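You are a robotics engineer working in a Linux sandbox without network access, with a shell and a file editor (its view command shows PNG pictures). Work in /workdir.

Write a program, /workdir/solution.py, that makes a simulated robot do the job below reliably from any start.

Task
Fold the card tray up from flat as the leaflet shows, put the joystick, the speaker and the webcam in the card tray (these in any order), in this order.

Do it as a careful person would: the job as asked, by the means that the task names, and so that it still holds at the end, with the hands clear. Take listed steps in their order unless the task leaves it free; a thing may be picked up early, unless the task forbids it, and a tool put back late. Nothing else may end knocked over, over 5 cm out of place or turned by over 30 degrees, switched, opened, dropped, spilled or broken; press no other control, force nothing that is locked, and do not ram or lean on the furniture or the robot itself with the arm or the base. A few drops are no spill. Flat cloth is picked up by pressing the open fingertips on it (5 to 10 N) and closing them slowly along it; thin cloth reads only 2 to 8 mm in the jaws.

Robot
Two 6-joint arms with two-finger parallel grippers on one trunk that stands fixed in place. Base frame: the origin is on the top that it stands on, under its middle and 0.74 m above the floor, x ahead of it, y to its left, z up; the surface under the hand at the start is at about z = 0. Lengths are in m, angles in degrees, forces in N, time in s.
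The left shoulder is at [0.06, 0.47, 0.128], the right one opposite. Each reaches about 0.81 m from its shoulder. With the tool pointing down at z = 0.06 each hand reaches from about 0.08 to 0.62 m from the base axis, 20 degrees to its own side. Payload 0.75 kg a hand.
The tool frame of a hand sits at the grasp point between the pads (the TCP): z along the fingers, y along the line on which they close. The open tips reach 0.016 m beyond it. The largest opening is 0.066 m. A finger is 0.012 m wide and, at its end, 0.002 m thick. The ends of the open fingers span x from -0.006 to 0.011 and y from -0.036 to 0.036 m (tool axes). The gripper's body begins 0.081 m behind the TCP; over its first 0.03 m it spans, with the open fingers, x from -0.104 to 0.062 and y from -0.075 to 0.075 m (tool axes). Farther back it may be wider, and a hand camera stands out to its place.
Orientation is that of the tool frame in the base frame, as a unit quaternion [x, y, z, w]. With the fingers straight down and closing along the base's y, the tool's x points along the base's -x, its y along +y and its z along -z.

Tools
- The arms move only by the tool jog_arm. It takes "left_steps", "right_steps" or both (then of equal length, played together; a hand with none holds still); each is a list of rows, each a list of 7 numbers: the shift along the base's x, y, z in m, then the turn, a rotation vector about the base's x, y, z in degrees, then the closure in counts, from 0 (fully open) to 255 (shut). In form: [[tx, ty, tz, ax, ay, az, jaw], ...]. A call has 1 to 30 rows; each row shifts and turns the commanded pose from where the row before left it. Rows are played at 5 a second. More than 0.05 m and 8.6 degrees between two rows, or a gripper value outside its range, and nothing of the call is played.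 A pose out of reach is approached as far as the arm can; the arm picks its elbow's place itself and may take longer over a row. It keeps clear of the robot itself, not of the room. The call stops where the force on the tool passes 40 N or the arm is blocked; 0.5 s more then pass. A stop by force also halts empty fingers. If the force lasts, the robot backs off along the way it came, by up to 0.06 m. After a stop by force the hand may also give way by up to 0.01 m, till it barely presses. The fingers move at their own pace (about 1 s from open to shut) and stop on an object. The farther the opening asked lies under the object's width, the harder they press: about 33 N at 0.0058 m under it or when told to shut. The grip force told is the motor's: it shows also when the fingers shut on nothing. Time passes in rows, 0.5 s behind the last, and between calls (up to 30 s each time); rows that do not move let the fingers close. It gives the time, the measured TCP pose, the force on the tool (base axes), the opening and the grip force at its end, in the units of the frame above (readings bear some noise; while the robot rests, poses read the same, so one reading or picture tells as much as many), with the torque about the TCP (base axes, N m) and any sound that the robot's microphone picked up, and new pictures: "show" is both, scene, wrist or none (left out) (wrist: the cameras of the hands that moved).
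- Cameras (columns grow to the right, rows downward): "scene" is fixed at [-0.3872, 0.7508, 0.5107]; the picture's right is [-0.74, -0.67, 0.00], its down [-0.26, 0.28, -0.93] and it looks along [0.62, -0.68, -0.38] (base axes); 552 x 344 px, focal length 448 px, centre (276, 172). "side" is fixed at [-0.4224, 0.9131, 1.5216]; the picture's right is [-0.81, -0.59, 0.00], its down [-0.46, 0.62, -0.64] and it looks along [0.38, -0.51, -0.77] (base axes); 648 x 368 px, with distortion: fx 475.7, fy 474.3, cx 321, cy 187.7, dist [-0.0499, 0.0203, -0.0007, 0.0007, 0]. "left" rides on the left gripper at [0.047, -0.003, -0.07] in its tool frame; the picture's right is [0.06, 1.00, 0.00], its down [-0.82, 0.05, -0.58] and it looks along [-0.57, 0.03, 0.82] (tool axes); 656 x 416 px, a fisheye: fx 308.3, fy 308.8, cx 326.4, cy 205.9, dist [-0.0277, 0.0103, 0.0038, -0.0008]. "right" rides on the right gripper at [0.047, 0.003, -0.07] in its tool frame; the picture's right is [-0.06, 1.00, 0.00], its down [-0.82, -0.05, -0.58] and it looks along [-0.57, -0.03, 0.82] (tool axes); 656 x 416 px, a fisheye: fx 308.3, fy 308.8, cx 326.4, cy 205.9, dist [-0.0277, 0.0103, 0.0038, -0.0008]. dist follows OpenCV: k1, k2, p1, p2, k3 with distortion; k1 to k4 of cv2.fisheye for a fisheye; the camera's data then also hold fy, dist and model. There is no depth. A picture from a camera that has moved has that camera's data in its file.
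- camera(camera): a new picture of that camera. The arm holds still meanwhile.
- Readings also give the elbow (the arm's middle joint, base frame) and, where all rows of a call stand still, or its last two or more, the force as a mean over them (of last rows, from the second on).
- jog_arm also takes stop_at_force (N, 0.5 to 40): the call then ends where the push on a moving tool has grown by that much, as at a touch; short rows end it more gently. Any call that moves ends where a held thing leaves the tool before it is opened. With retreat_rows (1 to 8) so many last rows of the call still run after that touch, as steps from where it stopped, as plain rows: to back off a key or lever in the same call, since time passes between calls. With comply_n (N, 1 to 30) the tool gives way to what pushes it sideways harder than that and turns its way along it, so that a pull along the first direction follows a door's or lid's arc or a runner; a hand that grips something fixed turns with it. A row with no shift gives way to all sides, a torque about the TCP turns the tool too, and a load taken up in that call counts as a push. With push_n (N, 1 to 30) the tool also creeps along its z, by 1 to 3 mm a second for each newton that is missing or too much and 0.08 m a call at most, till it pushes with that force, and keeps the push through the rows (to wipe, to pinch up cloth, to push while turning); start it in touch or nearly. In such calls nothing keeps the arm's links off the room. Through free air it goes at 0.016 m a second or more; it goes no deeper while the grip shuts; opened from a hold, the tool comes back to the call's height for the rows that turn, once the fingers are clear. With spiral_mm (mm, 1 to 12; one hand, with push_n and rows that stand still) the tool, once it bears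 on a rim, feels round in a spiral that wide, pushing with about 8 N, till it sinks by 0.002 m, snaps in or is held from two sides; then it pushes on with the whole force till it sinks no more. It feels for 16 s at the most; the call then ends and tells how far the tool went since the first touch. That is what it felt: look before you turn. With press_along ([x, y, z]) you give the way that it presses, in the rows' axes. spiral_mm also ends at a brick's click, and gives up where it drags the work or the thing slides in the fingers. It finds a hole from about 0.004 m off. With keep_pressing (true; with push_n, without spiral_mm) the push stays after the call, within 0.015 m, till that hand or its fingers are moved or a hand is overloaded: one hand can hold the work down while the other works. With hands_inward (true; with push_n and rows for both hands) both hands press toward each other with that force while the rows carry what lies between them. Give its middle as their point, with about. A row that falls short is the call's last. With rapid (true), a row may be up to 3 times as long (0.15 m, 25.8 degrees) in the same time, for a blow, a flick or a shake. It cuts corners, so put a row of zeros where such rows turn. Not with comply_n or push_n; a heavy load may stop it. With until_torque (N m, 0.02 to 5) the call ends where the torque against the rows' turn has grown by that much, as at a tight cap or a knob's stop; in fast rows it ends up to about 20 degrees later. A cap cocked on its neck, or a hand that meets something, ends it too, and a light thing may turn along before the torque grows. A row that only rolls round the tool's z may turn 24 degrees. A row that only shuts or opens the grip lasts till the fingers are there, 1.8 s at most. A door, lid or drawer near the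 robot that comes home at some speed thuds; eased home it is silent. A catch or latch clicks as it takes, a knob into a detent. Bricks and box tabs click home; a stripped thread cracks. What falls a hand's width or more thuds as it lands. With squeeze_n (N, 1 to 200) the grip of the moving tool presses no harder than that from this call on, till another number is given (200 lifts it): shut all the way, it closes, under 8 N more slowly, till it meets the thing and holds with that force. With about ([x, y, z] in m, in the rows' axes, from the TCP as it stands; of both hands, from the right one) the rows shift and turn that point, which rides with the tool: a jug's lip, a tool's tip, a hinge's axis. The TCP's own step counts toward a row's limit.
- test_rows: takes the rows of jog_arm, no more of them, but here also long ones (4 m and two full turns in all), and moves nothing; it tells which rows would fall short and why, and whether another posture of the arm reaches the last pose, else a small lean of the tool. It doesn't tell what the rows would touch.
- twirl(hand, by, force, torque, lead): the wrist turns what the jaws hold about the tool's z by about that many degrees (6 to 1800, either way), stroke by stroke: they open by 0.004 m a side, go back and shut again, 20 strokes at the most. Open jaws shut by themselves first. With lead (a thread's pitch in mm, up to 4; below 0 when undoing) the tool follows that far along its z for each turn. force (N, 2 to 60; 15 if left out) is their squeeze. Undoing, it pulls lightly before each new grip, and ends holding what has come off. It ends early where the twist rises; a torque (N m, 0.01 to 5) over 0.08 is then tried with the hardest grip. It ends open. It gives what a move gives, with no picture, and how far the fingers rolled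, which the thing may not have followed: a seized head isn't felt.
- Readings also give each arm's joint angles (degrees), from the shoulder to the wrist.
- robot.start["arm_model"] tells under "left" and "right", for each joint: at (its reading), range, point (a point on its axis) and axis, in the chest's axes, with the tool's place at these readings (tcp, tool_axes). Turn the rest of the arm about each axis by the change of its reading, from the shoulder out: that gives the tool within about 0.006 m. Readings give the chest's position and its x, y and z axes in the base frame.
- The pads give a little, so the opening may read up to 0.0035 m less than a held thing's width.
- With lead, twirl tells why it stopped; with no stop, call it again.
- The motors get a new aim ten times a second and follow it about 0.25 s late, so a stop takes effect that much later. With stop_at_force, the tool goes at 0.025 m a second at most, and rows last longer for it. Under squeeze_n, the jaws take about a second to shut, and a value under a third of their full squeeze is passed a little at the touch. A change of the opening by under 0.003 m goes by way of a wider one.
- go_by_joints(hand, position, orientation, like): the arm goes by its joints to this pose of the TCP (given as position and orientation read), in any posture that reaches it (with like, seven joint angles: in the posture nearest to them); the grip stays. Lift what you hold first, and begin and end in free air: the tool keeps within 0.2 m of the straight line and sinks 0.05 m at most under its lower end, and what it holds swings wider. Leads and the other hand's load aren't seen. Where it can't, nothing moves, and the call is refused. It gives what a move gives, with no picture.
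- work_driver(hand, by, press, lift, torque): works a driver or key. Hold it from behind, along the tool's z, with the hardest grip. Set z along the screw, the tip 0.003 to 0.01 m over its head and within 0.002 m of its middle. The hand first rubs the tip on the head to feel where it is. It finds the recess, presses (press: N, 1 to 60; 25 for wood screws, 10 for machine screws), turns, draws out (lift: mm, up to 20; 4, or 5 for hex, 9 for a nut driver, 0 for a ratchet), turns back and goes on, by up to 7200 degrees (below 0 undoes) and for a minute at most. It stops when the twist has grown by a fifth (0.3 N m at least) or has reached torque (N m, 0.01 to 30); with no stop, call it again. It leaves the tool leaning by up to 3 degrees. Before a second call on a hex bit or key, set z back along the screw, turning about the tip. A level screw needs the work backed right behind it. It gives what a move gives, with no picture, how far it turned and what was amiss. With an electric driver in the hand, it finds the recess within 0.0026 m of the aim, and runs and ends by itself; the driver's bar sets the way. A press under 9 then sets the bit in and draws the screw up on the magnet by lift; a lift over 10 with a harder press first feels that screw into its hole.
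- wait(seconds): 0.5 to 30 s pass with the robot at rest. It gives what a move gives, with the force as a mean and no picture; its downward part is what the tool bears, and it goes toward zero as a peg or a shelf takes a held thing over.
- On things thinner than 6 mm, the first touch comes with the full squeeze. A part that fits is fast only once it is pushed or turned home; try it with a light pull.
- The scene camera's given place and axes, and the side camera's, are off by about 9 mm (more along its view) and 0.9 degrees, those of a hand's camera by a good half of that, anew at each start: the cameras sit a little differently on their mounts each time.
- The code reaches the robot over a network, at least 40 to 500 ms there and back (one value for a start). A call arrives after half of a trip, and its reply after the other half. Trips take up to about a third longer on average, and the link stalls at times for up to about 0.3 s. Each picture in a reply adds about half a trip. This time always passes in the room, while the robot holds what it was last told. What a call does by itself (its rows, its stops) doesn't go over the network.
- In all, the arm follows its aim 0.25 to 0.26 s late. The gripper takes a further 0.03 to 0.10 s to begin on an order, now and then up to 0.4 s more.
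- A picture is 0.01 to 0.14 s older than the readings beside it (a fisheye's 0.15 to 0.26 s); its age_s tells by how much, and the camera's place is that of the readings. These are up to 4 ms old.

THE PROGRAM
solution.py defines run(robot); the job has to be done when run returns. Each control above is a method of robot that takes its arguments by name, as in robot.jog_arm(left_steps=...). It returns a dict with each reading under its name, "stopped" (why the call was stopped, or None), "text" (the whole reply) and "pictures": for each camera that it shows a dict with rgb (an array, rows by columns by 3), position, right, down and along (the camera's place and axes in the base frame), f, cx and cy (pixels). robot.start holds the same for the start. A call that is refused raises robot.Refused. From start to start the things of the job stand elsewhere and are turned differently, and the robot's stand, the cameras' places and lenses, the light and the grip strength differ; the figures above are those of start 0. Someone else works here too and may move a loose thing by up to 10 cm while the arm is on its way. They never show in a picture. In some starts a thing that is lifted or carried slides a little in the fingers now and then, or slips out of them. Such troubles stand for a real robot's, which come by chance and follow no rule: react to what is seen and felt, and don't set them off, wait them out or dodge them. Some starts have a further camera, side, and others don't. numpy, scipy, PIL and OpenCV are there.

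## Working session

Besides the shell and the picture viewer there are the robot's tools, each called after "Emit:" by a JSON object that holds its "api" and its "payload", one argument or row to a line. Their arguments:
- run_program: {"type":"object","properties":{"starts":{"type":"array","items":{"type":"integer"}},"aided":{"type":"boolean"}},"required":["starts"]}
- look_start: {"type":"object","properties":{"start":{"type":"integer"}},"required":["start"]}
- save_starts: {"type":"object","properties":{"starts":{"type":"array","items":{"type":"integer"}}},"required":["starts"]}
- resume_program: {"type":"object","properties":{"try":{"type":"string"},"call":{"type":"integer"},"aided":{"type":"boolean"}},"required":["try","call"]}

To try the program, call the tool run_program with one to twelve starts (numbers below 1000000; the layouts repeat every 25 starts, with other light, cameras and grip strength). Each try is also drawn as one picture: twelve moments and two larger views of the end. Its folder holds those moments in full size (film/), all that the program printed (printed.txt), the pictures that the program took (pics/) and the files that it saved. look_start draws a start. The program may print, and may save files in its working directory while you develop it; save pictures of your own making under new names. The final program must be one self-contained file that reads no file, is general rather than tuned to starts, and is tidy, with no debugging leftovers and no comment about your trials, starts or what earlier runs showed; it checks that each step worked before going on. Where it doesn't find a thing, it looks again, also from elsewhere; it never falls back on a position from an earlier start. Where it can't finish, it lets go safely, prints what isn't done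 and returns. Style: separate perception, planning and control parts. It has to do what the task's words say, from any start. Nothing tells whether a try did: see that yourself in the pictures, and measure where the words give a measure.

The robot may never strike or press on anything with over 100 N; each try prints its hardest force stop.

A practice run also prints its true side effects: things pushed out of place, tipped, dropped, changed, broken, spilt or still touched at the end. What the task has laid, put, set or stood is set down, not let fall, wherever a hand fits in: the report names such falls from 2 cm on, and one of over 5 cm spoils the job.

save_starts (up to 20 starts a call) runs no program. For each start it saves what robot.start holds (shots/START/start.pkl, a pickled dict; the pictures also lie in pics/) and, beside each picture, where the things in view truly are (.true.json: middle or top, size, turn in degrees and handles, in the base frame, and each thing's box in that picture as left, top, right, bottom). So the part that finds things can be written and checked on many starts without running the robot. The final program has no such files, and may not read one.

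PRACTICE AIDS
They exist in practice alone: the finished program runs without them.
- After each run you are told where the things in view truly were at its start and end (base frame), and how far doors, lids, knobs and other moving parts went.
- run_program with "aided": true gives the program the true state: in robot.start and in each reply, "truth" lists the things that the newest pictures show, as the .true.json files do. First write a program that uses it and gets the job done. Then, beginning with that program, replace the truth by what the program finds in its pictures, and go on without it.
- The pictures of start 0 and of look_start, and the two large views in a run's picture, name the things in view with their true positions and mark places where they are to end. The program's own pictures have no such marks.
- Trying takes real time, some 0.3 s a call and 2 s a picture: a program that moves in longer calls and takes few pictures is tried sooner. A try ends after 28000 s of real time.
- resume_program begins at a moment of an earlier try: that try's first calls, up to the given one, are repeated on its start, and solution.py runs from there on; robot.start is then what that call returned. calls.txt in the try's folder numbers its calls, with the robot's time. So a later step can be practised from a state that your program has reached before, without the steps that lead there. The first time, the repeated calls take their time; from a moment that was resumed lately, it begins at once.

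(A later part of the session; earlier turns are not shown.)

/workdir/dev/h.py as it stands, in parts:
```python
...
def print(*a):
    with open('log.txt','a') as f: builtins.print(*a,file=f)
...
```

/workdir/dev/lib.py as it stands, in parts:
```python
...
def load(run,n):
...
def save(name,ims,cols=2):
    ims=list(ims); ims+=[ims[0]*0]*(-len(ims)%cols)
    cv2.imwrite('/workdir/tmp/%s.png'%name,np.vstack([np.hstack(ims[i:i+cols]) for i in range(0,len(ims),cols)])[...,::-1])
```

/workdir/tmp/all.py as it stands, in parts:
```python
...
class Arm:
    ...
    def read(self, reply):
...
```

```bash
cd /workdir && cat src/f_plan.py
```

```text
# ---------------------------------------------------------------------------
# Planning: the hands' ways. Plain numbers in this part are mm, degrees and N.
# ---------------------------------------------------------------------------

OTHER = {'left': 'right', 'right': 'left'}
INNER, MIDDLE, OUTER = -1, 0, 1     # the finger nearer to the tray's middle, the line between, the farther one
SAFE_HEIGHT = 115
OPEN = 66
WALL_RAISED, WALL_GRIPS, WALL_STANDS, EAR_IN = 9, 60, 72, 66      # the least angles that serve the next move
EDGE_RAISED = 7


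@dataclass
class Step:
    """A stretch of a hand's way. What is left out stays as it was, save the push."""
    pose: np.ndarray = None
    opening: float = None
    push: np.ndarray = None
    speed: float = 0.18
    rows: int = 1


def hand_axes(hand, tilt=0.0, lean=0.0, yaw=0.0):
    """Fingers down and closing along x; tilted to point away from the arm, leant about y, turned about z."""
    s = SIGN[hand]
    return turn(Z, s * yaw) @ turn(X, -s * tilt) @ turn(Y, lean) @ tool_axes(-Z, s * X)


def direction(degrees):
    return np.array([np.cos(np.radians(degrees)), np.sin(np.radians(degrees))])


def rest_pose(hand):
    return pose(hand_axes(hand), (0.16, SIGN[hand] * 0.24, 0.2))


def survey_poses(hand, centre):
    """Poses from which a hand's camera sees the flat card in many ways."""
    near = [((-0.01, 0.11, 0.09), 0, 20, -25), ((0.01, 0.08, 0.12), 32, -14, -20)]
    far = [((0.08, 0.21, 0.12), 24, 0, 30), ((0.02, 0.22, 0.13), 0, -12, 20)]
    stations = [near[0], far[0], near[1], far[1]] if hand == 'left' else [far[0], near[0], far[1], near[1]]
    return [pose(hand_axes(hand, *angles), (centre[0] + x, centre[1] + SIGN[hand] * y, z))
            for (x, y, z), *angles in stations]


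def overview_pose(hand, card):
    """A pose over a hand's own end of the card, from which its camera sees all of the card."""
    return card.frame @ pose(hand_axes(hand), np.array([0, SIGN[hand] * 165, 165]) * MM)


def rise(tool):
    """Straight up, till the fingertips are above every part of the card."""
    return Step(moved(tool, np.r_[0, 0, max(0, SAFE_HEIGHT * MM - apply(tool, TIP)[2]), 0, 0, 0]), speed=0.12)


def press_pose(hand, card, x=0, y=40, tilt=25, height=0):
    """Both fingertips on the tray's floor, y toward the hand's own end."""
    point = np.array([x, SIGN[hand] * y, 1.5 + height]) * MM
    return card.frame @ tool_at(point, hand_axes(hand, tilt), TIP + X * TIP_HALF_WIDTH)


def press_down(hand, card, opening=50, force=23, **where):
    return [Step(press_pose(hand, card, height=SAFE_HEIGHT, **where), opening * MM),
            Step(press_pose(hand, card, height=10, **where), speed=0.12),
            Step(press_pose(hand, card, **where), speed=0.04), Step(push=-Z * force, rows=2)]


class Section:
    """An upright plane across a crease, along which a hand closes: u runs outward from the crease, z up."""

    def __init__(self, card, origin, outward, axes, tilted=False):
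        self.origin = apply(card.frame, np.r_[origin, 0] * MM)
        self.outward = card.frame[:3, :3] @ outward
        self.axes = card.frame[:3, :3] @ axes
        self.side = np.sign(self.axes[:, 1] @ self.outward)
        self.corner = X * TIP_HALF_WIDTH * tilted

    def step(self, finger, point, roll=0, opening=0, **how):
        """A fingertip to a point (u, z), with the hand rolled toward the tray's middle."""
        place = self.origin + (self.outward * point[0] + Z * point[1]) * MM
        R = turn(np.cross(self.outward, Z), roll) @ self.axes
        return Step(tool_at(place, R, fingertip(finger * self.side, opening * MM) + self.corner), opening * MM, **how)

    def tip(self, arm, finger):
        offset = apply(arm.tool, fingertip(finger * self.side, arm.width) + self.corner) - self.origin
        return np.array([offset @ self.outward, offset[2]]) / MM


def wall_section(card, wall, hand, y, tilt):
    sx = WALL_SIGN[wall]
    return Section(card, (sx * 66, SIGN[hand] * y), X * sx, hand_axes(hand, tilt), True)


def end_section(card, end, y=95.8):
    return Section(card, (0, SIGN[end] * y), Y * SIGN[end], tool_axes(-Z, Y))


class Pinch:
    """Raises a flat panel: one fingertip stands just inside its crease, the other lifts its edge by friction."""
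    BITE = 9    # how much narrower than the panel the fingers are told to close

    def __init__(self, section, length, inset, roll=0.0):
        self.section, self.length, self.inset, self.roll = section, length, inset, roll

    def span(self, roll):
        """The opening at which the outer finger still meets the edge."""
        angle = roll + np.degrees(np.arcsin(self.inset / self.length * np.sin(np.radians(roll))))
        return np.linalg.norm(direction(angle) * self.length + (self.inset, 0))

    def holds(self, width):
        return width / MM > self.span(self.roll) - self.BITE + 2.5

    def slid_to(self, width):
        """The same pinch, with the inner finger as near to the crease as the grip's width tells."""
        return Pinch(self.section, self.length, min(self.inset, width / MM + 1.5 - self.length), self.roll)

    def over(self, height, **how):
        return self.section.step(INNER, (-self.inset, height), self.roll, OPEN, **how)

    def land(self, force):
        return [self.over(1.5, speed=0.03), Step(push=-Z * force, rows=2)]

    def hold(self, roll, force, rows=1):
        step = self.section.step(INNER, (-self.inset, 1.5), roll, self.span(roll), push=-Z * force, rows=rows)
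        return replace(step, opening=step.opening - self.BITE * MM)

    def lift(self, roll, force):
        return [self.hold(r, force) for r in np.linspace(self.roll, roll, int(np.ceil((roll - self.roll) / 2.5)) + 1)[1:]]

    def let_go(self, roll, width):
        opening = min(OPEN, width / MM + 8)
        return [self.section.step(INNER, (-self.inset, z), r, opening, **how)
                for z, r, how in ((2.5, roll, {'rows': 2}), (5, roll, {'rows': 2}), (60, roll * 0.4, {'speed': 0.08}))]


def wall_pinches(card, wall, attempt=0):
    """The upright hand that starts a long wall, and the tilted one that takes it over, with their pinches."""
    first = 'left' if wall == 'back' else 'right'
    inset, roll, taking_roll = ((16.3, -1.5, 1), (13.5, -2.3, -0.5), (11, -0.8, 2), (15, -3.2, 0.3))[attempt % 4]
    return {first: Pinch(wall_section(card, wall, first, 82, 3), 47.2, inset, roll),
            OTHER[first]: Pinch(wall_section(card, wall, OTHER[first], 75, 32), 47.2, 14, taking_roll)}


def flap_pinch(card, end, attempt=0):
    return Pinch(end_section(card, end, 142.7), 50.7, 12.8, (-1.5, -2.3, -0.8)[attempt % 3])


class WallPush:
    """One hand's outer finger gets under a raised long wall and folds it over; the other holds the floor."""
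    OPENING = 45

    def __init__(self, card, wall):
        self.hand = 'right' if wall == 'back' else 'left'
        self.section = wall_section(card, wall, self.hand, 40, 32)
        self.holder = dict(opening=36, x=-WALL_SIGN[wall] * 14, tilt=42)
        self.start = card.angle(wall)

    @staticmethod
    def contact(angle):
        face = direction(angle - 90) * 0.75 + (0, 0.75)
        if angle > 90:
            return face + direction(angle) * 34
        return np.maximum(face + direction(angle) * np.interp(angle, (50, 80), (44.2, 47.2)) - (0, 13), (-99, 3))

    def outside(self, height=3, **how):
        return self.section.step(OUTER, (self.contact(self.start)[0] + 8, height), 0, self.OPENING, **how)

    def at(self, angle):
        return self.section.step(OUTER, self.contact(angle), 0, self.OPENING, speed=0.05)

    def over(self, angle):
        return [self.outside(speed=0.08)] + [self.at(a) for a in np.linspace(self.start, angle, 17)]

    def back(self, angle):
        return [self.at(a) for a in np.arange(angle - 8, 75, -8)] + [self.section.step(OUTER, (14, 70), 0, self.OPENING)]

    def reached(self, arm):
        u, z = self.section.tip(arm, OUTER)
        return np.degrees(np.arctan2(z - 0.75, u))


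class EarPush:
    """A fingertip sweeps an ear inward, low on its outer face, and far enough for it to stay across the end."""
    OVERFOLD = 147
    HOLDER = dict(y=40, tilt=28, force=20)

    def __init__(self, card, end, wall):
        self.card, self.end, self.sx = card, end, WALL_SIGN[wall]
        self.start = min(card.angle(f'{end} {wall}'), 30) - 13
        self.lean = direction(card.angle(wall))[0]

    def at(self, angle, height=None, opening=None, **how):
        height = height or 21 + 48 * self.lean * direction(np.clip(angle, 0, 90))[1]
        radius, clearance = np.interp(angle, (-20, 0, 60), (34, 42, 46)), np.interp(angle, (90, 150), (1, 2.5))
        point = (66 + 21 * self.lean, 93.4) + direction(90 + angle) * radius + direction(angle) * clearance
        opening = (opening or np.interp(angle, (88, 112), (30, 4))) * MM
        R = (turn(Y, -self.sx * np.interp(angle, (85, 135), (0, 12)))
             @ hand_axes(self.end, np.interp(angle, (20, 90), (28, 38))))
        tip = fingertip(np.sign(R[0, 1] * self.sx), opening) - X * TIP_HALF_WIDTH
        place = np.r_[point * (self.sx, SIGN[self.end]), height] * MM
        return Step(self.card.frame @ tool_at(place, R, tip), opening, **how)

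    def above(self):
        return self.at(self.start, 70)

    def over(self):
        return ([self.above(), Step(rows=2), self.at(self.start, speed=0.08)]
                + [self.at(angle, speed=0.05) for angle in np.linspace(self.start, self.OVERFOLD, 19)[1:]])

    def back(self):
        return ([self.at(angle, opening=4, speed=0.06) for angle in np.arange(self.OVERFOLD - 10, 65, -10)]
                + [self.at(66, 70, 4)])


class Flap:
    """An end flap of outer wall, top and inner wall, and the ways of the hand on its side that fold it."""
    OUTER_WALL, TOP, INNER_WALL = 46.9, 4.7, 46.0
    RAMP = -28      # the roll at which the back of a finger slopes under an edge
    HOLDER = dict(tilt=26)

    def __init__(self, card, end):
        self.section = end_section(card, end)
        self.outer, self.top, self.inner = (card.angle(f'{end} {part}') for part in ('outer', 'top', 'inner'))
        self.fold = self.top + self.inner

    @property
    def closed(self):
        return self.outer > 78 and self.fold > 125

    @property
    def creased(self):
        return self.fold > 36

    @property
    def edge(self):
        return (direction(self.outer) * self.OUTER_WALL + direction(self.outer + self.top) * self.TOP
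                + direction(self.outer + self.fold) * self.INNER_WALL)

    @property
    def tip(self):
        """The part of the flap that lies farthest out."""
        return direction(self.outer) * self.OUTER_WALL if self.creased else self.edge

    def above(self):
        return self.section.step(INNER, (87, 70), -20)

    def outside(self, height, **how):
        return self.section.step(INNER, (self.tip[0] + 10, height), self.RAMP, **how)

    def carry(self, lowest):
        """The shut fingers push under the raised tip and carry it up till the outer wall stands."""
        reach, start = np.linalg.norm(self.tip), np.degrees(np.arctan2(self.tip[1], self.tip[0]))
        points = []
        for angle in np.arange(0, 81 - start, 5):
            u, z = direction(start + angle) * (reach - np.interp(angle, (0, 10, 30, 60), (7, 8, 4, 1)))
            points.append((u + 3, max(lowest, z - np.interp(angle, (0, 10, 50, 80), (10, 8, 14, 16)))))
        points += [np.array(point) * reach / 97 for point in ((8, 80), (-10, 80))]
        return ([self.outside(40), self.outside(max(lowest, self.tip[1] - 10), speed=0.06)]
                + [self.section.step(INNER, point, self.RAMP, speed=0.04) for point in points])

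    def leave(self):
        height = np.linalg.norm(self.tip) - 12
        return [self.section.step(INNER, point, self.RAMP, speed=0.08) for point in ((45, height), (70, 105))]

    def around(self, outer, pointing, back=0, opening=0, **how):
        """The jaws around the inner wall and the top, with their tips at the top's crease."""
        point = direction(outer) * (self.OUTER_WALL - 2) + (0, 0.75) + direction(pointing) * back
        return self.section.step(MIDDLE, point, pointing - 90, opening, **how)

    def straddle(self, back, **how):
        return self.around(self.outer, self.outer + self.fold, back, 40, **how)

    def crease(self):
        """The shut jaws bend the top's crease alone, which is stiffer than its neighbour till it has been bent."""
        return [self.around(self.outer - 5, 90, speed=0.03), self.around(35, 115, speed=0.03)]

    def release(self):
        return [self.around(42, 100, speed=0.05), Step(opening=40 * MM, rows=4), self.around(42, 95, 62, 40, speed=0.08)]

    def on_inner_wall(self, outer, pointing, clear=0, **how):
        """The inner finger on the inner wall, with the hand rolled so that the other finger passes low outside."""
        pointing = min(pointing, 150)
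        point = direction(outer) * 47.7 + direction(pointing) * 37 + direction(pointing - 90) * (2 + clear)
        return self.section.step(INNER, point, -42, 60, **how)

    def before_tuck(self, height=0):
        step = self.on_inner_wall(self.outer, self.outer + self.fold, 10)
        return replace(step, pose=moved(step.pose, np.r_[0, 0, height * MM, 0, 0, 0]))

    def between(self, inner, outer, force=0):
        """The two fingertips at two points."""
        u, z = np.subtract(outer, inner)
        return self.section.step(INNER, inner, np.degrees(np.arctan2(z, u)), np.hypot(u, z), push=-Z * force, speed=0.04)

    def pressing(self, outer, slope, backing, force=0):
        """The inner finger on the sloping inner wall, while the other backs the outer wall."""
        crease = direction(outer) * 47.6 - (self.TOP, 0)
        return self.between(crease + direction(180 + slope) * 33 + direction(90 + slope) * 2, backing, force)

    def stand(self):
        """Stands the outer wall up by pushing on the inner wall, till the outer finger is behind it."""
        way = [self.on_inner_wall(a, a + self.fold + 10, speed=0.04) for a in np.linspace(min(self.outer, 70), 75, 4)]
        return [self.before_tuck()] + way + [self.pressing(80, -33, (9.5, 36)), self.pressing(84, -18, (5, 33)),
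                                             self.pressing(86, 0, (3.5, 31), 2)]

    def roll_down(self):
        return [self.pressing(87, 14, (3, 28), 4), self.pressing(87, 30, (3, 24), 4)]

    def over_end(self):
        return replace(self.between((-40, 75), (10, 68)), speed=0.15)

    def lower(self):
        return [self.pressing(88, 45, (3, 20), 4), self.between((-19, 14), (2, 14), 2)]

    def clamp(self, height=13, **how):
        return replace(self.section.step(INNER, (-5.5, height), 0, 6, **how), opening=0.0)

    def unclamp(self):
        return [self.section.step(INNER, (-24, 10), 0, 40, rows=4)]


def on_end_wall(card, end, height=0, **how):
    """Both fingertips on the top of an end wall, over its tabs."""
    return Step(card.frame @ tool_at(np.array([0, SIGN[end] * 90, 49 + height]) * MM, hand_axes(end)), 50 * MM, **how)


def wall_grip(card, wall, hand, height=28, **how):
    """The jaws around a standing long wall, which sets it upright, and by which the card is moved."""
    return Step(wall_section(card, wall, hand, 25, 20).step(MIDDLE, (1, height)).pose, **how)


def ears_in(card, end):
    return min(card.angle(f'{end} {wall}') for wall in WALL_SIGN) > EAR_IN or Flap(card, end).closed


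def next_move(card, latched):
    """The next thing to do to the card, in the leaflet's order, and the part to do it to."""
    for wall in ('back', 'front'):
        if card.angle(wall) < WALL_STANDS - 14 * any(card.angle(f'{end} {wall}') > 30 for end in HANDS):
            return 'fold_wall' if card.angle(wall) > WALL_RAISED else 'raise_wall', wall
    for end in ('right', 'left'):
        if Flap(card, end).edge[1] < EDGE_RAISED and max(card.angle(f'{end} {wall}') for wall in WALL_SIGN) < 30:
            return 'raise_flap', end
    for end in ('left', 'right'):
        if not ears_in(card, end):
            return 'fold_ears', end
    for end in ('right', 'left'):
        flap = Flap(card, end)
        if flap.closed:
            if end not in latched:
                return 'seat_flap', end
        elif flap.outer < 26:
            return 'stand_flap', end
        else:
            return 'tuck_flap' if flap.creased else 'crease_flap', end
    return None


# ---------------------------------------------------------------------------
# Planning: the parts
# ---------------------------------------------------------------------------

CARRY_HEIGHT = 60
GRIP_HEIGHT = 2.5       # of the fingertips above what a part stands on


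def search_poses():
    """Poses from which the right hand's camera looks down on the table beside the card."""
    return [pose(hand_axes('right', -20), (x, y, 0.25)) for x, y in ((0.18, -0.17), (0.2, -0.29), (0.08, -0.22), (0.3, -0.22))]


def upright(point, height, yaw, opening=None, **how):
    """The right hand's fingertips over a point of the table, closing along a direction (radians)."""
    return Step(tool_at(np.r_[point, height * MM], hand_axes('right', yaw=-np.degrees(yaw))), opening, **how)


def over_part(point, yaw):
    """A pose from which the right hand's camera looks straight down on a point."""
    R = hand_axes('right', -18, yaw=-np.degrees(yaw))
    return Step(tool_at(np.r_[point, 0.2], R, np.array([47, 0, -70]) * MM), OPEN * MM)


def choose_grip(part, others, shoulder):
    """The direction to close in, and the opening to come with: clear of other parts and of the trunk."""
    options = []
    for yaw, width in part.spans():
        opening = min(OPEN * MM, width + 22 * MM)
        for turned in (yaw - np.pi, yaw, yaw + np.pi):
            T = upright(part.centre, 6, turned).pose
            tips = apply(T, [fingertip(side, opening + 10 * MM) for side in (-1, 1)])[:, :2]
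            room = [np.linalg.norm(tips - other.centre, axis=1).min() - other.radius - 6 * MM for other in others]
            body = apply(T, HAND_BODY)[:, :2]
            room += [np.linalg.norm(body, axis=1).min() - TRUNK_RADIUS_HIGH, (opening - width) / 2,
                     np.linalg.norm(body - shoulder[:2], axis=1).min() - WAIST_RADIUS + 5 * MM]
            if abs(turned) < np.radians(115):
                options.append((min(room + [10 * MM]) - 0.002 * abs(turned), turned, opening))
    return max(options)[1:]


def slots(card):
    return apply(card.frame, [(0, y * MM, 0) for y in (50, 0, -50)])[:, :2]


def free_spot(card, inside):
    """The first free place of the row along the tray's middle, else the place farthest from the parts in it."""
    def room(point):
        return min([np.linalg.norm(point - part.centre) - part.radius for part in inside], default=1)

    grid = apply(card.frame, [(x * MM, y * MM, 0) for x in (0, -12, 12, -24, 24) for y in range(-54, 55, 6)])[:, :2]
    return next((point for point in slots(card) if room(point) > 21 * MM), max(grid, key=room))


# ---------------------------------------------------------------------------
# Planning: where the card has to lie for each stage
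# ---------------------------------------------------------------------------

HAND_BODY = np.array([(x, side * y, z) for side in (-1, 1) for x, y, z in (
    (22, 77, -78), (-22, 77, -78), (-108, 27, -92), (-108, 27, -135), (62, 35, -80))]) * MM
TRUNK_RADIUS_LOW, TRUNK_RADIUS_HIGH = 0.082, 0.045     # what fingertips and the rest of a hand keep from the trunk
WRIST_REACH = (0.13, 0.602)                            # least from the waist's axis, most from the shoulder
WAIST_RADIUS = 0.095                                   # what a hand keeps from its own arm's base
LEAST_WRIST_BEND = 6                                   # a straighter wrist would have to spin
LEAFLET_SLOPE = np.tan(np.radians(56))
ROOM_NEEDED, ROOM_TO_SPARE = 5 * MM, 11 * MM


def holder_extremes(card, hand, **how):
    low = press_down(hand, card, **how)[2].pose
    return [(hand, Step(moved(low, np.r_[0, 0, height * MM, 0, 0, 0]), 0.05)) for height in (0, 40, 80, SAFE_HEIGHT)]


def wall_extremes(card, wall):
    push = WallPush(card, wall)
    steps = [(push.hand, push.outside()), (push.hand, push.at(150))] + holder_extremes(card, OTHER[push.hand], **push.holder)
    if card.angle(wall) < WALL_RAISED:
        (starter, first), (taker, second) = wall_pinches(card, wall).items()
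        steps += [(starter, first.over(0))] + [(taker, second.hold(roll, 0)) for roll in range(0, 31, 6)]
    return steps


def ear_extremes(card, end):
    pushes = [EarPush(card, end, wall) for wall in WALL_SIGN]
    return ([(end, push.at(angle, 12)) for push in pushes for angle in (push.start, 20, 60, push.OVERFOLD)]
            + holder_extremes(card, OTHER[end], **EarPush.HOLDER))


def pinch_extremes(card, end):
    return [(end, step) for step in (flap_pinch(card, end).over(0), flap_pinch(card, end).hold(38, 0))]


def flap_extremes(card, end):
    flap = Flap(card, end)
    steps = (flap.outside(2), flap.around(35, 115), flap.on_inner_wall(40, 90), *flap.lower())
    return [(end, step) for step in steps] + holder_extremes(card, OTHER[end], **Flap.HOLDER)


def packing_extremes(card, hand):
    return [(hand, upright(point, height, card.place[2], OPEN * MM)) for point in slots(card) for height in (3, 100)]


class Room:
    """What is in the way of the card and the hands: the trunk, the leaflet, and whatever lies to the right."""

    def __init__(self, shoulders, leaflet, card):
        self.shoulders, self.leaflet = shoulders, leaflet
        self.right_bound = card_points(card)[:, 1].min()

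    def margins(self, places, card, steps):
        """For each place of the card, the least room left to it and to hands at these steps."""
        local = inverse(card.frame)
        frames = np.array([planar(*place)[:3].T for place in places])

        def spread(points):
            return np.c_[apply(local, points), np.ones(len(points))] @ frames

        def before_leaflet(points):
            return (points[..., 2] / LEAFLET_SLOPE - apply(inverse(self.leaflet), points)[..., 0]).min(axis=1)

        sheet = spread(card_points(card))
        margins = [before_leaflet(sheet), 4 * (sheet[..., 1].min(axis=1) - self.right_bound + 6 * MM)]
        for hand, step in steps:
            tips = spread(apply(step.pose, [fingertip(side, step.opening + 4 * MM) for side in (-1, 1)]))
            body = spread(apply(step.pose, HAND_BODY))
            wrist, tcp = np.moveaxis(spread(apply(step.pose, [-Z * WRIST_TO_TCP, 0 * Z])) - self.shoulders[hand], 1, 0)
            along = (tcp - wrist) / WRIST_TO_TCP
            margins += [before_leaflet(tips), before_leaflet(body), tips[..., 1].min(axis=1) - self.right_bound,
                        np.linalg.norm(tips[..., :2], axis=-1).min(axis=1) - TRUNK_RADIUS_LOW,
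                        np.linalg.norm(body[..., :2], axis=-1).min(axis=1) - TRUNK_RADIUS_HIGH,
                        np.linalg.norm(wrist[:, :2], axis=1) - WRIST_REACH[0],
                        WRIST_REACH[1] - np.linalg.norm(wrist, axis=1),
                        np.linalg.norm((body - self.shoulders[hand])[..., :2], axis=-1).min(axis=1) - WAIST_RADIUS,
                        (wrist_bend(wrist, along) - LEAST_WRIST_BEND) * 2.5 * MM]
        return np.min(margins, axis=0)

    def better_place(self, card, steps, needed=ROOM_NEEDED):
        """The nearest place with ample room for these steps, or None where the card may stay."""
        now = self.margins([card.place], card, steps)[0]
        if now >= needed:
            return None
        places = np.array([(x, y, yaw) for x in np.arange(0.11, 0.235, 0.005) for y in np.arange(0, 0.185, 0.01)
                           for yaw in np.radians(np.arange(-14, 15, 2))])
        margins = self.margins(places, card, steps)
        way = np.linalg.norm((places - card.place) * (1, 1, 0.15), axis=1)
        best = np.argmax(np.minimum(margins, needed + ROOM_TO_SPARE) - 0.02 * way - 0.01 * np.abs(places[:, 2]))
        return places[best] if margins[best] > now + 4 * MM else None
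```

```bash
cd /workdir && cat src/g_job.py; for f in h y1 y2 y3 y4 y5 r lib ed lg; do echo "#### $f"; cat dev/$f.py; done
```

```text
# ---------------------------------------------------------------------------
# Control: folding the tray
# ---------------------------------------------------------------------------

def survey(rig):
    """Finds the flat card and calibrates the arms on it."""
    rig.move({hand: [Step(rest_pose(hand))] for hand in HANDS})
    for hand in HANDS:
        rig.anchor(hand, rest_pose(hand))
    rig.move({hand: [Step(pose(hand_axes(hand), (0.16, SIGN[hand] * 0.19, 0.18)))] for hand in HANDS}, rest=3, show=True)
    views = [rig.view(hand) for hand in HANDS]
    card = search_card(views[0], Card(np.array([0.18, 0.03, 0.0])), 0.16, 45)
    for poses in zip(*(survey_poses(hand, card.place) for hand in HANDS)):
        rig.move({hand: [Step(T)] for hand, T in zip(HANDS, poses)}, rest=3, show=True)
        views += [rig.view(hand) for hand in HANDS]
    sightings = []
    for view in views:
        fit = fit_card([view], card, np.full(15, 1e-6), np.r_[[0.02] * 3, [0.08] * 3], (45, 30, 16, 8, 4, 3))
        if fit.matched > 50:
            sightings.append((view, fit.matches[0]))
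    models, place, misfit = calibrate(rig.arms, sightings, card.place)
    for hand, arm in rig.arms.items():
        arm.offsets, arm.mount = models[hand]
        arm.aim = arm.tool
    return Card(place)


class Folder:
    """Looks at the card, makes the next move that the leaflet asks for, and looks again."""
    MOST_TRIES = 8
    EXTREMES = {'raise_wall': wall_extremes, 'fold_wall': wall_extremes, 'fold_ears': ear_extremes,
                'raise_flap': pinch_extremes, 'stand_flap': flap_extremes, 'pack': packing_extremes}

    def __init__(self, rig, card, room):
        self.rig, self.card, self.room = rig, card, room
        self.tries, self.troubles = Counter(), Counter()
        self.latched = set()

    def fold(self):
        self.inspect()
        while move := next_move(self.card, self.latched):
            name, part = move
            if self.tries[move] >= self.MOST_TRIES:
                raise Failure(f'could not {name.replace("_", " the ")} ({part})')
            try:
                self.make_room(name, part)
                getattr(self, name)(part, self.tries[move])
            except Failure as trouble:
                print(f'{name} {part}: {trouble}')
                self.troubles[move] += 1
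                self.rig.recover()
            self.tries[move] += 1
            self.inspect()

    def go(self, hand, steps, **how):
        self.rig.move({hand: steps}, **how)

    def park(self, *hands, show=False):
        ways = {hand: [Step(), rise(self.rig.arms[hand].aim), Step(overview_pose(hand, self.card), OPEN * MM)]
                for hand in hands}
        self.rig.move(ways, squeeze=FULL_SQUEEZE, rest=2 * show, show=show)

    def inspect(self):
        if self.rig.adrift:
            self.park(*HANDS)
            self.rig.anchor_adrift()
        self.park(*HANDS, show=True)
        self.card = read_card([self.rig.view(hand) for hand in HANDS], self.card)

    def sight(self, hand, step=None):
        """Finds the card anew in the picture of a hand near its work, which cancels that arm's errors there."""
        if step:
            self.go(hand, [step], squeeze=FULL_SQUEEZE, rest=2, show=True)
        self.card = refit_card(self.rig.view(hand), self.card)
        return self.card

    def hold_floor(self, hand, **how):
        self.go(hand, press_down(hand, self.card, **how), squeeze=FULL_SQUEEZE)

    def make_room(self, name, part):
        for _ in range(3 if name in self.EXTREMES else 0):
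            needed = ROOM_NEEDED + 6 * MM * self.troubles[name, part]
            place = self.room.better_place(self.card, self.EXTREMES[name](self.card, part), needed)
            if place is None:
                return
            self.slide(place)

    def grip_wall(self, hand, wall):
        self.go(hand, [wall_grip(self.card, wall, hand, 85, opening=44 * MM), wall_grip(self.card, wall, hand, speed=0.1)],
                squeeze=FULL_SQUEEZE)
        self.go(hand, [Step(opening=0.0)], squeeze=14, rest=4)

    def straighten(self, hand, wall):
        """Sets a long wall upright, which lowers its ears to where a flap can pass over them."""
        self.grip_wall(hand, wall)
        self.go(hand, [Step(opening=30 * MM, rows=3), wall_grip(self.card, wall, hand, 85)], squeeze=FULL_SQUEEZE)
        self.card = self.card.bent({wall: 86})

    def slide(self, place):
        """Moves the card over the table: by its back wall once that stands, else under two fingertips."""
        hand = 'left' if self.card.place[1] + place[1] > 0.04 else 'right'
        goal = Card(place, self.card.angles)
        aside = {OTHER[hand]: [Step(overview_pose(OTHER[hand], goal), speed=0.08)]}
        if self.card.angle('back') > WALL_GRIPS:
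            self.grip_wall(hand, 'back')
            self.rig.move({hand: [wall_grip(goal, 'back', hand, speed=0.06)], **aside}, rest=1)
            self.rig.settle([hand], 1.5 * MM, 1)
            self.go(hand, [Step(opening=30 * MM, rows=3)], squeeze=FULL_SQUEEZE)
        else:
            self.hold_floor(hand, force=11)
            drag = np.r_[unit(place[:2] - self.card.place[:2] + 1e-6) * 7, -11]
            self.rig.move({hand: [Step(push=drag), Step(press_pose(hand, goal), push=drag, speed=0.05)], **aside}, rest=1)
        self.card = goal
        self.inspect()

    def pinch(self, hand, pinch, force, squeeze):
        self.go(hand, pinch.land(force))
        self.go(hand, [pinch.hold(pinch.roll, force, rows=3)], squeeze=squeeze, rest=3)

    def raise_wall(self, wall, attempt):
        """The upright hand lifts the edge a little; the tilted one, which has room to roll, takes it over."""
        rig = self.rig
        rig.move({hand: [pinch.over(SAFE_HEIGHT), pinch.over(55)]
                  for hand, pinch in wall_pinches(self.card, wall, attempt).items()},
                 squeeze=FULL_SQUEEZE, rest=2, show=True)
        pinches = {hand: wall_pinches(self.sight(hand), wall, attempt)[hand] for hand in wall_pinches(self.card, wall)}
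        (starter, first), (taker, second) = pinches.items()
        rig.move({hand: [pinch.over(9.5, speed=0.06)] for hand, pinch in pinches.items()}, rest=1)
        rig.settle(HANDS, 1.2 * MM, 2)
        self.pinch(starter, first, 18, 7)
        self.go(starter, first.lift(3.5, 18), rest=1)
        holds = first.holds(rig.arms[starter].width)
        if holds:
            force = 23 if wall == 'back' else 17
            self.pinch(taker, second, force, 12)
            second = second.slid_to(rig.arms[taker].width)
            self.go(taker, [second.hold(second.roll, force)], rest=2)
        self.go(starter, first.let_go(3.5, rig.arms[starter].width), squeeze=FULL_SQUEEZE)
        if holds:
            self.go(taker, second.lift(30, 14), squeeze=12, rest=8)
            self.go(taker, second.let_go(30, rig.arms[taker].width), squeeze=FULL_SQUEEZE)
            self.card = self.card.bent({wall: 15})

    def fold_wall(self, wall, attempt):
        overfold = 149 + min(attempt, 2) * 3
        push = WallPush(self.card, wall)
        push = WallPush(self.sight(push.hand, push.outside(70)), wall)
        self.hold_floor(OTHER[push.hand], **push.holder)
        self.go(push.hand, push.over(overfold), rest=1)
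        aim = overfold
        for _ in range(2):
            aim += np.clip(overfold - push.reached(self.rig.arms[push.hand]), -10, 10)
            self.go(push.hand, [push.at(aim)], rest=1)
        self.rig.wait(6)
        self.go(push.hand, push.back(overfold))
        self.card = self.card.bent({wall: 85})

    def fold_ears(self, end, attempt):
        walls = [wall for wall in WALL_SIGN if self.card.angle(f'{end} {wall}') < EAR_IN + 6]
        self.sight(end, EarPush(self.card, end, walls[0]).above())
        self.hold_floor(OTHER[end], **EarPush.HOLDER)
        for wall in walls:
            push = EarPush(self.card, end, wall)
            self.go(end, push.over())
            self.rig.wait(5)
            self.go(end, push.back())
            self.card = self.card.bent({f'{end} {wall}': 80})

    def bend_flap(self, end, *angles):
        self.card = self.card.bent(flap_angles(end, angles))

    def raise_flap(self, end, attempt):
        roll = 26 if ears_in(self.card, end) else 34 + 2 * min(attempt, 2)
        pinch = flap_pinch(self.sight(end, flap_pinch(self.card, end).over(55)), end, attempt)
        self.go(end, [pinch.over(9, speed=0.06)], rest=1)
        self.rig.settle([end], 1.2 * MM, 2)
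        self.pinch(end, pinch, 18, 7)
        self.go(end, pinch.lift(roll, 18), rest=8)
        self.go(end, pinch.let_go(roll, self.rig.arms[end].width), squeeze=FULL_SQUEEZE)
        self.bend_flap(end, 0, 1, 11)

    def stand_flap(self, end, attempt):
        if attempt > 1 and Flap(self.card, end).edge[1] < 12 and not Flap(self.card, end).creased:
            self.raise_flap(end, attempt)
        flap = Flap(self.sight(end, Flap(self.card, end).above()), end)
        self.hold_floor(OTHER[end], **Flap.HOLDER)
        self.go(end, flap.carry(1.5 - 1.5 * min(attempt, 2)))
        self.rig.wait(2)
        self.go(end, flap.leave())
        self.bend_flap(end, 45, flap.top + 3, flap.inner + 3)

    def crease_flap(self, end, attempt):
        flap = Flap(self.sight(end, Flap(self.card, end).straddle(62)), end)
        self.go(end, [flap.straddle(62), flap.straddle(15, speed=0.06), flap.straddle(0, speed=0.04)], rest=1)
        self.rig.settle([end], 1 * MM, 2)
        self.go(end, [Step(opening=0.0)], squeeze=25, rest=6)
        self.go(end, flap.crease(), rest=1)
        self.rig.wait(3)
        self.go(end, flap.release(), squeeze=FULL_SQUEEZE)
        self.bend_flap(end, 38, 44, 10)

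    def tuck_flap(self, end, attempt):
        self.latched.discard(end)
        if not Flap(self.card, OTHER[end]).closed:
            for wall in WALL_SIGN:
                self.straighten(OTHER[end], wall)
        flap = Flap(self.sight(end, Flap(self.card, end).before_tuck(40)), end)
        self.hold_floor(OTHER[end], **Flap.HOLDER)
        self.go(end, flap.stand())
        self.park(OTHER[end])
        self.go(end, flap.roll_down(), rest=1)
        if flap.section.tip(self.rig.arms[end], INNER)[1] > 41:
            raise Failure('the inner wall did not go down')
        self.latch(end, flap)

    def seat_flap(self, end, attempt):
        flap = Flap(self.sight(end, Flap(self.card, end).over_end()), end)
        self.go(end, [flap.over_end()])
        self.latch(end, flap)

    def latch(self, end, flap):
        """Clamps the inner wall to the outer one and presses both down, till the tabs click into their slots."""
        clicks = self.rig.clicks
        try:
            self.go(end, flap.lower())
            self.go(end, [flap.clamp(rows=4)], squeeze=FULL_SQUEEZE, rest=4)
            self.go(end, [flap.clamp(11, push=-Z * 22, rows=4)], squeeze=14, rest=6)
            self.go(end, [Step(rows=2)] + flap.unclamp(), squeeze=FULL_SQUEEZE, rest=2)
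            self.bend_flap(end, 89.5, 88, 92)
            self.go(end, [rise(self.rig.arms[end].aim)])
            self.sight(end, on_end_wall(self.card, end, 45))
            self.go(end, [on_end_wall(self.card, end, 5, speed=0.1), on_end_wall(self.card, end, speed=0.03),
                          Step(push=-Z * 25, rows=4)], rest=6)
        finally:
            if self.rig.clicks > clicks:
                self.latched.add(end)


# ---------------------------------------------------------------------------
# Control: packing the parts
# ---------------------------------------------------------------------------

class Packer:
    """Puts the parts into the folded tray with the right hand, one by one, looking before and after each."""
    COUNT = 3
    MOST_TRIES = 10

    def __init__(self, rig, folder):
        self.rig, self.folder, self.arm = rig, folder, rig.arms['right']

    def go(self, steps, **how):
        self.rig.move({'right': steps}, **how)

    def look(self, step):
        self.go([rise(self.arm.aim), step], squeeze=FULL_SQUEEZE, rest=2, show=True)
        return self.rig.view('right')

    def pack(self):
        for _ in range(self.MOST_TRIES):
            try:
                self.folder.make_room('pack', 'right')
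                inside = self.look_inside()
                if len(inside) >= self.COUNT:
                    return
                self.move_part(self.look_outside(self.COUNT - len(inside)), inside)
            except Failure as trouble:
                print(f'packing: {trouble}')
                self.rig.recover()
                self.folder.inspect()
        raise Failure('not all of the parts are in the tray')

    def look_inside(self):
        view = self.look(Step(overview_pose('right', self.folder.card), OPEN * MM))
        self.folder.card = refit_card(view, self.folder.card)
        return parts_inside(view, self.folder.card)

    def look_outside(self, wanted):
        parts = []
        for T in search_poses():
            for part in parts_outside(self.look(Step(T, OPEN * MM)), self.folder.card):
                if all(np.linalg.norm(part.centre - known.centre) > 20 * MM for known in parts):
                    parts.append(part)
            if len(parts) >= wanted:
                break
        if not parts:
            raise Failure('no part is in sight')
        return parts

    def move_part(self, parts, inside):
        part = min(parts, key=lambda part: np.linalg.norm(part.centre - self.folder.card.place[:2]))
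        yaw, _ = choose_grip(part, [other for other in parts if other is not part], self.arm.shoulder)
        near = parts_outside(self.look(over_part(part.centre, yaw)), self.folder.card)
        near.sort(key=lambda other: np.linalg.norm(other.centre - part.centre))
        if not near:
            raise Failure('the part is gone')
        part = near[0]
        yaw, opening = choose_grip(part, near[1:], self.arm.shoulder)
        low = part.foot / MM + GRIP_HEIGHT
        self.go([upright(part.centre, 75, yaw, opening), upright(part.centre, 46, yaw, speed=0.1)], rest=1)
        self.rig.settle(['right'], 1.2 * MM, 2)
        self.go([upright(part.centre, low, yaw, speed=0.05)], rest=1)
        self.go([Step(opening=0.0)], squeeze=20, rest=6)
        spot, turned = free_spot(self.folder.card, inside), self.folder.card.place[2]
        self.carry([upright(part.centre, CARRY_HEIGHT, yaw, speed=0.08), upright(spot, CARRY_HEIGHT, turned, speed=0.12)])
        self.carry([upright(spot, 14, turned, speed=0.06), upright(spot, GRIP_HEIGHT, turned, speed=0.025)], rest=2)
        self.go([Step(opening=min(OPEN * MM, self.arm.width + 14 * MM), rows=4)], squeeze=FULL_SQUEEZE)
        self.go([upright(spot, 70, turned, speed=0.08)])

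    def carry(self, steps, **how):
        if self.arm.width > 8 * MM:
            self.go(steps, **how)
        if self.arm.width <= 8 * MM:
            raise Failure('the part is not in the hand')
#### h

import os,pickle,builtins,time,traceback
np.set_printoptions(precision=1,suppress=True,linewidth=200)
import re
START=int(re.findall(r'start(\d+)',os.getcwd()+' start0')[0])
def print(*a):
    with open('log.txt','a') as f: builtins.print(*a,file=f)
TRUTH={}; FRESH=set(); NPIC=[0]
SHORT={c:''.join(w[0] for w in c.split()) for c in CREASES}
def _note(rep):
    t=rep.get('truth')
    if t:
        if isinstance(t,dict): t=t.get('things',t)
        FRESH.clear()
        for x in t: TRUTH[x['name']]=x; FRESH.add(x['name'])
def tname(c):
    return 'card tray '+(c+' wall' if c in('front','back') or c.endswith(('outer','inner')) else c.replace('top','wall top') if c.endswith('top') else c+' ear')
def tangle(c): return TRUTH.get(tname(c),{}).get('now',0.0)
def tstate():
    c=TRUTH.get('card tray')
    if not c: return ''
    return '(%.0f %.0f %.0f y%.0f t%.0f) '%(*(np.array(c['centre'])*1e3),c['yaw']+90,c['tilt'])+' '.join('%s%s%.0f'%(SHORT[k],'=' if tname(k) in FRESH else '~',tangle(k)) for k in CREASES if abs(tangle(k))>1.6)
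_take=Rig.take
LAST=[{'text':''}]
LIMIT=[1150]
class TimeUp(BaseException): pass
def take(s,rep):
    if rep['time']>LIMIT[0]: raise TimeUp()
    for l in rep.get('text','').split('\n'):
        if any(w in l.lower() for w in('sound','click','thud','heard')) or l.startswith('stopped'): print('  >>',l[:90])
    LAST[0]=rep; _note(rep); return _take(s,rep)
Rig.take=take
_view=Rig.view
def view(s,hand,fresh=False):
    v=_view(s,hand,fresh); NPIC[0]+=1
    pickle.dump(dict(pic=s.reply['pictures'][hand],camera=v.camera,hand=hand,joints=v.joints,opening=v.opening,truth=copy.deepcopy(TRUTH),fresh=set(FRESH),time=s.reply['time'],mount=s.arms[hand].mount,offsets=s.arms[hand].offsets),open('v%03d.pkl'%NPIC[0],'wb'))
    return v
Rig.view=view
def say(rig,tag,*hands):
    o='%.0f %s'%(rig.reply['time'],tag)
    for h in hands:
        a=rig.arms[h]; e=pose_error(a.tool,a.aim); o+=' %s e%s F%s w%.0f g%.0f'%(h[0],(e[:3]*1e3).round().astype(int),a.wrench[:3].round().astype(int),a.width*1e3,a.grip)
    extra=[x for x in rig.reply['text'].split('\n') if not x.startswith(('stopped','left_','right_','time','chest','truth','left joints','right joints','stops so')) and 'picture' not in x]
    print(o.replace('[ ','[').replace('  ',' '),tstate(),*[x[:160] for x in extra])
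def guarded(f):
    def run(robot):
        _note(robot.start)
        try: f(robot)
        except BaseException: print(' '.join(l.strip().split(', ',1)[1] for l in traceback.format_exc().split('\n') if 'File' in l),traceback.format_exc().split('\n')[-2][:120],[l[:200] for l in LAST[0]['text'].split('\n') if 'reach' in l],tstate())
    return run
#### y1
def with_truth(card): return card.bent({c:tangle(c) for c in CREASES})
def read_card(views,card):
    return fit_card(views,with_truth(card),np.r_[0.02,0.02,0.1,np.full(12,1e-3)],np.r_[[.001]*3,[.005]*3],(40,25,16,8,4,3)).card
def refit_card(view,card):
    return fit_card([view],with_truth(card),np.r_[0.02,0.02,0.1,np.full(12,1e-3)],np.r_[[.001]*3,[.005]*3],(25,16,8,4,3)).card
def true_leaflet():
    l=TRUTH['folding leaflet']; ly=np.radians(l['yaw']+90)
    return planar(*(np.array(l['centre'][:2])-np.array([np.cos(ly),np.sin(ly)])*0.0965),ly)
def logged(name):
    f=getattr(Folder,name)
    def g(s,*a,**k):
        if name!='inspect': print('%.0f'%s.rig.reply['time'],name,*[x*[1e3,1e3,57.3] if isinstance(x,np.ndarray) else x for x in a],'call',NCALL[0],'v%d'%(NPIC[0]+1))
        r=f(s,*a,**k)
        if name=='inspect': print('    ->',s.card.place*[1e3,1e3,57.3],tstate())
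        return r
    setattr(Folder,name,g)
for n in 'inspect slide raise_wall fold_wall fold_ears raise_flap stand_flap crease_flap tuck_flap seat_flap'.split(): logged(n)
NCALL=[0]; _t2=Rig.take
def t2(s,r): NCALL[0]+=1; return _t2(s,r)
Rig.take=t2
_go=Folder.go
def go(s,hand,steps,**how):
    _go(s,hand,steps,**how); a=s.rig.arms[hand]; e=pose_error(a.tool,a.aim)
    with open('moves.txt','a') as f: builtins.print(NCALL[0],'%.0f'%s.rig.reply['time'],hand[0],len(steps),'e',(e[:3]*1e3).round(),'F',a.wrench[:3].round(),'w%.1f g%.0f'%(a.width*1e3,a.grip),tstate(),file=f)
Folder.go=go
#### y2
@guarded
def run(robot):
    LIMIT[0]=1100
    rig=Rig(robot); card=survey(rig)
    j=Folder(rig,card,Room({h:a.shoulder for h,a in rig.arms.items()},true_leaflet(),card))
    j.MOST_TRIES=5; Packer.MOST_TRIES=6; p=Packer(rig,j)
    for T in search_poses(): p.look(Step(T,OPEN*MM))
    try: j.fold(); print('folded',rig.reply['time'],j.latched)
    except Failure as f: print('FAILED',f); return
    p.pack(); j.inspect(); print('packed',rig.reply['time'])
#### y3
_g3=Folder.go
def g3(s,hand,steps,**how):
    _g3(s,hand,steps,**how)
    if tangle(hand+' outer')>80 and tangle(hand+' top')>60: exact(s,hand,'   %d'%len(steps))
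Folder.go=g3
#### y4
def tparts():
    return [Part(np.array(t['centre'][:2]),t['foot_top_z'][0],np.radians(t['yaw']),tuple(t['size'][:2]),n=='speaker') for n in('joystick','speaker','webcam') for t in [TRUTH[n]]]
def _in(p,card): return (np.abs(apply(inverse(card.frame),np.r_[p.centre,0])[:2])<(.066,.095)).all()
def parts_inside(view,card): return [p for p in tparts() if _in(p,card)]
def parts_outside(view,card): return [p for p in tparts() if not _in(p,card)]
#### y5
def pstate(): return ' '.join('%s(%.0f %.0f %.0f y%.0f t%.0f)'%(n[:2],*np.array(t['centre'])*1e3,t['yaw'],t['tilt']) for n in('joystick','speaker','webcam') for t in [TRUTH.get(n)] if t)
_pg=Packer.go
def pg(s,steps,**how):
    _pg(s,steps,**how); a=s.arm; e=pose_error(a.tool,a.aim)
    with open('moves.txt','a') as f: builtins.print(NCALL[0],'%.0f'%s.rig.reply['time'],'P',len(steps),'v%d'%NPIC[0],(apply(a.tool,TIP)*1e3).round(),'e',(e[:3]*1e3).round(),'F',a.wrench[:3].round(),'w%.1f g%.0f'%(a.width*1e3,a.grip),pstate(),file=f)
Packer.go=pg
_mp=Packer.move_part
def mp(s,parts,inside):
    print('%.0f'%s.rig.reply['time'],'move_part',len(parts),len(inside),'call',NCALL[0],'v%d'%(NPIC[0]+1)); _mp(s,parts,inside); print('    -> []',pstate())
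Packer.move_part=mp
#### r
def resumed(robot,run,place,anchor=True):
    import glob,types
    st=pickle.load(open('/workdir/shots/%d/start.pkl'%(int(run.split('start')[-1])%25),'rb'))
    rig=Rig(types.SimpleNamespace(start=st)); rig.robot=robot; rig.take(robot.start)
    for f in sorted(glob.glob('/workdir/runs/%s/v*.pkl'%run))[10:14]:
        d=pickle.load(open(f,'rb')); a=rig.arms[d['hand']]; a.offsets=d['offsets']; a.mount=d['mount']
    for a in rig.arms.values(): a.command=a.read_pose; a.aim=a.tool; a.opening=min(a.width,0.066)
    rig.move({h:[Step(pose(a.aim[:3,:3],a.aim[:3,3]+Z*0.03))] for h,a in rig.arms.items()})
    for h,a in rig.arms.items(): rig.anchor(h,a.read_pose)
    card=Card(np.array(place)*[1e-3,1e-3,1/57.3])
    j=Folder(rig,card,Room({h:a.shoulder for h,a in rig.arms.items()},planar(0.5,0,0),card)); j.inspect()
    return j
def exact(j,end,tag):
    o,t,i=(tangle(end+' '+p) for p in('outer','top','inner')); a=j.rig.arms[end]
    tip=direction(o)*46.9+direction(o+t)*4.7+direction(o+t+i)*47.4+(0,.75)
    print(tag,'%.1f %.1f %.1f tab u %.2f z %.2f'%(o,t,i,*tip),'w %.1f g %.0f'%(a.width*1e3,a.grip),'F',a.wrench[:3].round(),'finger',end_section(j.card,end).tip(a,INNER),'ears %.0f %.0f'%(tangle(end+' front'),tangle(end+' back')))
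#### lib
import sys,os,pickle,glob,json,time
_s=''.join(open('/workdir/src/%s.py'%n).read() for n in 'a_base b_card b2_arm c_picture d_fit d2_read d3_scene f_plan e_rig'.split() if os.path.exists('/workdir/src/%s.py'%n))
exec(compile(_s,'/workdir/tmp/all.py','exec')); open('/workdir/tmp/all.py','w').write(_s)
np.set_printoptions(precision=1,suppress=True,linewidth=200)
def tname(c):
    return 'card tray '+(c+' wall' if c in('front','back') or c.endswith(('outer','inner')) else c.replace('top','wall top') if c.endswith('top') else c+' ear')
GAINS={}
def load(run,n):
    d=pickle.load(open(glob.glob('/workdir/runs/%s/v%03d.pkl'%(run,n))[0],'rb'))
    if (run,d['hand']) not in GAINS: GAINS[run,d['hand']]=Picture(pickle.load(open(glob.glob('/workdir/runs/%s/v%03d.pkl'%(run,1+(d['hand']=='right')))[0],'rb'))['pic']).table_gains()
    v=View(Picture(d['pic'],GAINS[run,d['hand']]),d['camera'],d['hand'],d['joints'],d['opening']); T=d['truth']; v.truth=T; v.fresh=d['fresh']; v.raw=np.array(d['pic']['rgb']); v.d=d
    c=T.get('card tray')
    if c:
        yaw=np.radians(c['yaw']+90); i=T.get('card tray inside')
        p=np.array(c['centre'][:2])+0.004*np.array([np.cos(yaw),np.sin(yaw)])
        v.card=Card(np.r_[p,yaw],np.array([T.get(tname(k),{}).get('now',0.0) for k in CREASES],float))
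    return v
def draw(v,card,camera=None,im=None,col=(255,0,0),s=1):
    im=cv2.resize(v.raw,None,fx=s,fy=s,interpolation=cv2.INTER_CUBIC) if im is None else im; P=panel_poses(card.angles); C=inverse(v.camera if camera is None else camera)
    for p in PANELS: cv2.polylines(im,[np.int32(((v.picture.project(apply(C@card.frame@P[p.name],p.rim))+.5)*s-.5)*8)],True,col,1,cv2.LINE_AA,shift=3)
    return im
def save(name,ims,cols=2):
    ims=list(ims); ims+=[ims[0]*0]*(-len(ims)%cols)
    cv2.imwrite('/workdir/tmp/%s.png'%name,np.vstack([np.hstack(ims[i:i+cols]) for i in range(0,len(ims),cols)])[...,::-1])
#### ed
def sub(f,a,b,n=1):
    s=open(f).read(); assert s.count(a)>=1,(f,a); open(f,'w').write(s.replace(a,b) if n==0 else s.replace(a,b,n))
P='/workdir/src/f_plan.py'; G='/workdir/src/g_job.py'; R='/workdir/src/e_rig.py'; F='/workdir/src/d_fit.py'; D2='/workdir/src/d2_read.py'; D3='/workdir/src/d3_scene.py'
#### lg
import sys,re,glob
# compact, bounded view of run logs
for d in sorted(glob.glob('/workdir/runs/%s*'%sys.argv[1])):
    out=[]
    for l in open(d+'/log.txt'):
        l=l.rstrip()
        if l.startswith('    ->'):
            l=re.sub(r'^    -> \[[^]]*\]','>',l); l=re.sub(r' t0\)',')',l).replace('~','=')
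            if out: out[-1]+=' '+l; continue
        out.append(re.sub(r' call \d+','',l))
    pat=sys.argv[2] if len(sys.argv)>2 else '.'
    print('==',d.split('/')[-1]); last={}
    n=0
    for l in out:
        def keep(m):
            k,v=m.group(1),int(m.group(2))
            if k in last and abs(last[k]-v)<2: return ''
            last[k]=v; return m.group(0)
        l=re.sub(r' ([a-z]{1,2})=(-?\d+)',keep,l)
        if re.search(pat,l) and n<int(sys.argv[3] if len(sys.argv)>3 else 45): print(re.sub(' +',' ',l)[:170]); n+=1
```

```bash
cd /workdir && ls runs | tail -15; ls shots | head -30; ls runs/039_start12 | head -100 | tr '\n' ' '; python3 -c "
import json;print(json.dumps(json.load(open('shots/0/pics/000_right.true.json')),indent=0)[:100])" ; ls shots/0 shots/0/pics; cat > tmp/p1.py <<'E'
exec(open('/workdir/dev/lib.py').read())
ims=[]
for r in ['039_start12','039_start15']:
    for n in (11,12,13,14): ims.append(load(r,n).raw)
save('p1',ims,2)
E
python3 tmp/p1.py
```

```text
037_start0
037_start12
037_start22
037_start7
038_start0
038_start1
038_start11
038_start12
038_start17
038_start7
039_start1
039_start12
039_start15
039_start17
040_start15
0
1
10
11
12
13
14
15
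16
17
18
19
2
20
21
22
23
24
3
4
5
6
7
8
9
calls.txt film film.png log.txt moves.txt pics printed.txt solution.py v001.pkl v002.pkl v003.pkl v004.pkl v005.pkl v006.pkl v007.pkl v008.pkl v009.pkl v010.pkl v011.pkl v012.pkl v013.pkl v014.pkl v015.pkl v016.pkl v017.pkl v018.pkl v019.pkl v020.pkl v021.pkl v022.pkl v023.pkl v024.pkl v025.pkl v026.pkl v027.pkl v028.pkl v029.pkl v030.pkl v031.pkl v032.pkl v033.pkl v034.pkl v035.pkl v036.pkl v037.pkl v038.pkl v039.pkl v040.pkl v041.pkl v042.pkl v043.pkl v044.pkl v045.pkl v046.pkl v047.pkl v048.pkl v049.pkl v050.pkl v051.pkl v052.pkl v053.pkl v054.pkl v055.pkl v056.pkl v057.pkl v058.pkl v059.pkl v060.pkl v061.pkl v062.pkl v063.pkl v064.pkl v065.pkl v066.pkl v067.pkl v068.pkl v069.pkl v070.pkl v071.pkl v072.pkl v073.pkl v074.pkl v075.pkl v076.pkl v077.pkl v078.pkl v079.pkl v080.pkl v081.pkl v082.pkl v083.pkl v084.pkl {
"time_s": 0.0,
"things": [
{
"name": "card tray",
"centre": [
0.133,
0.041,
0.001
],
"size": [
0.1
shots/0:
pics
start.pkl

shots/0/pics:
000_left.json
000_left.png
000_left.true.json
000_right.json
000_right.png
000_right.true.json
000_scene.json
000_scene.png
000_scene.true.json
000_side.json
000_side.png
000_side.true.json
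```

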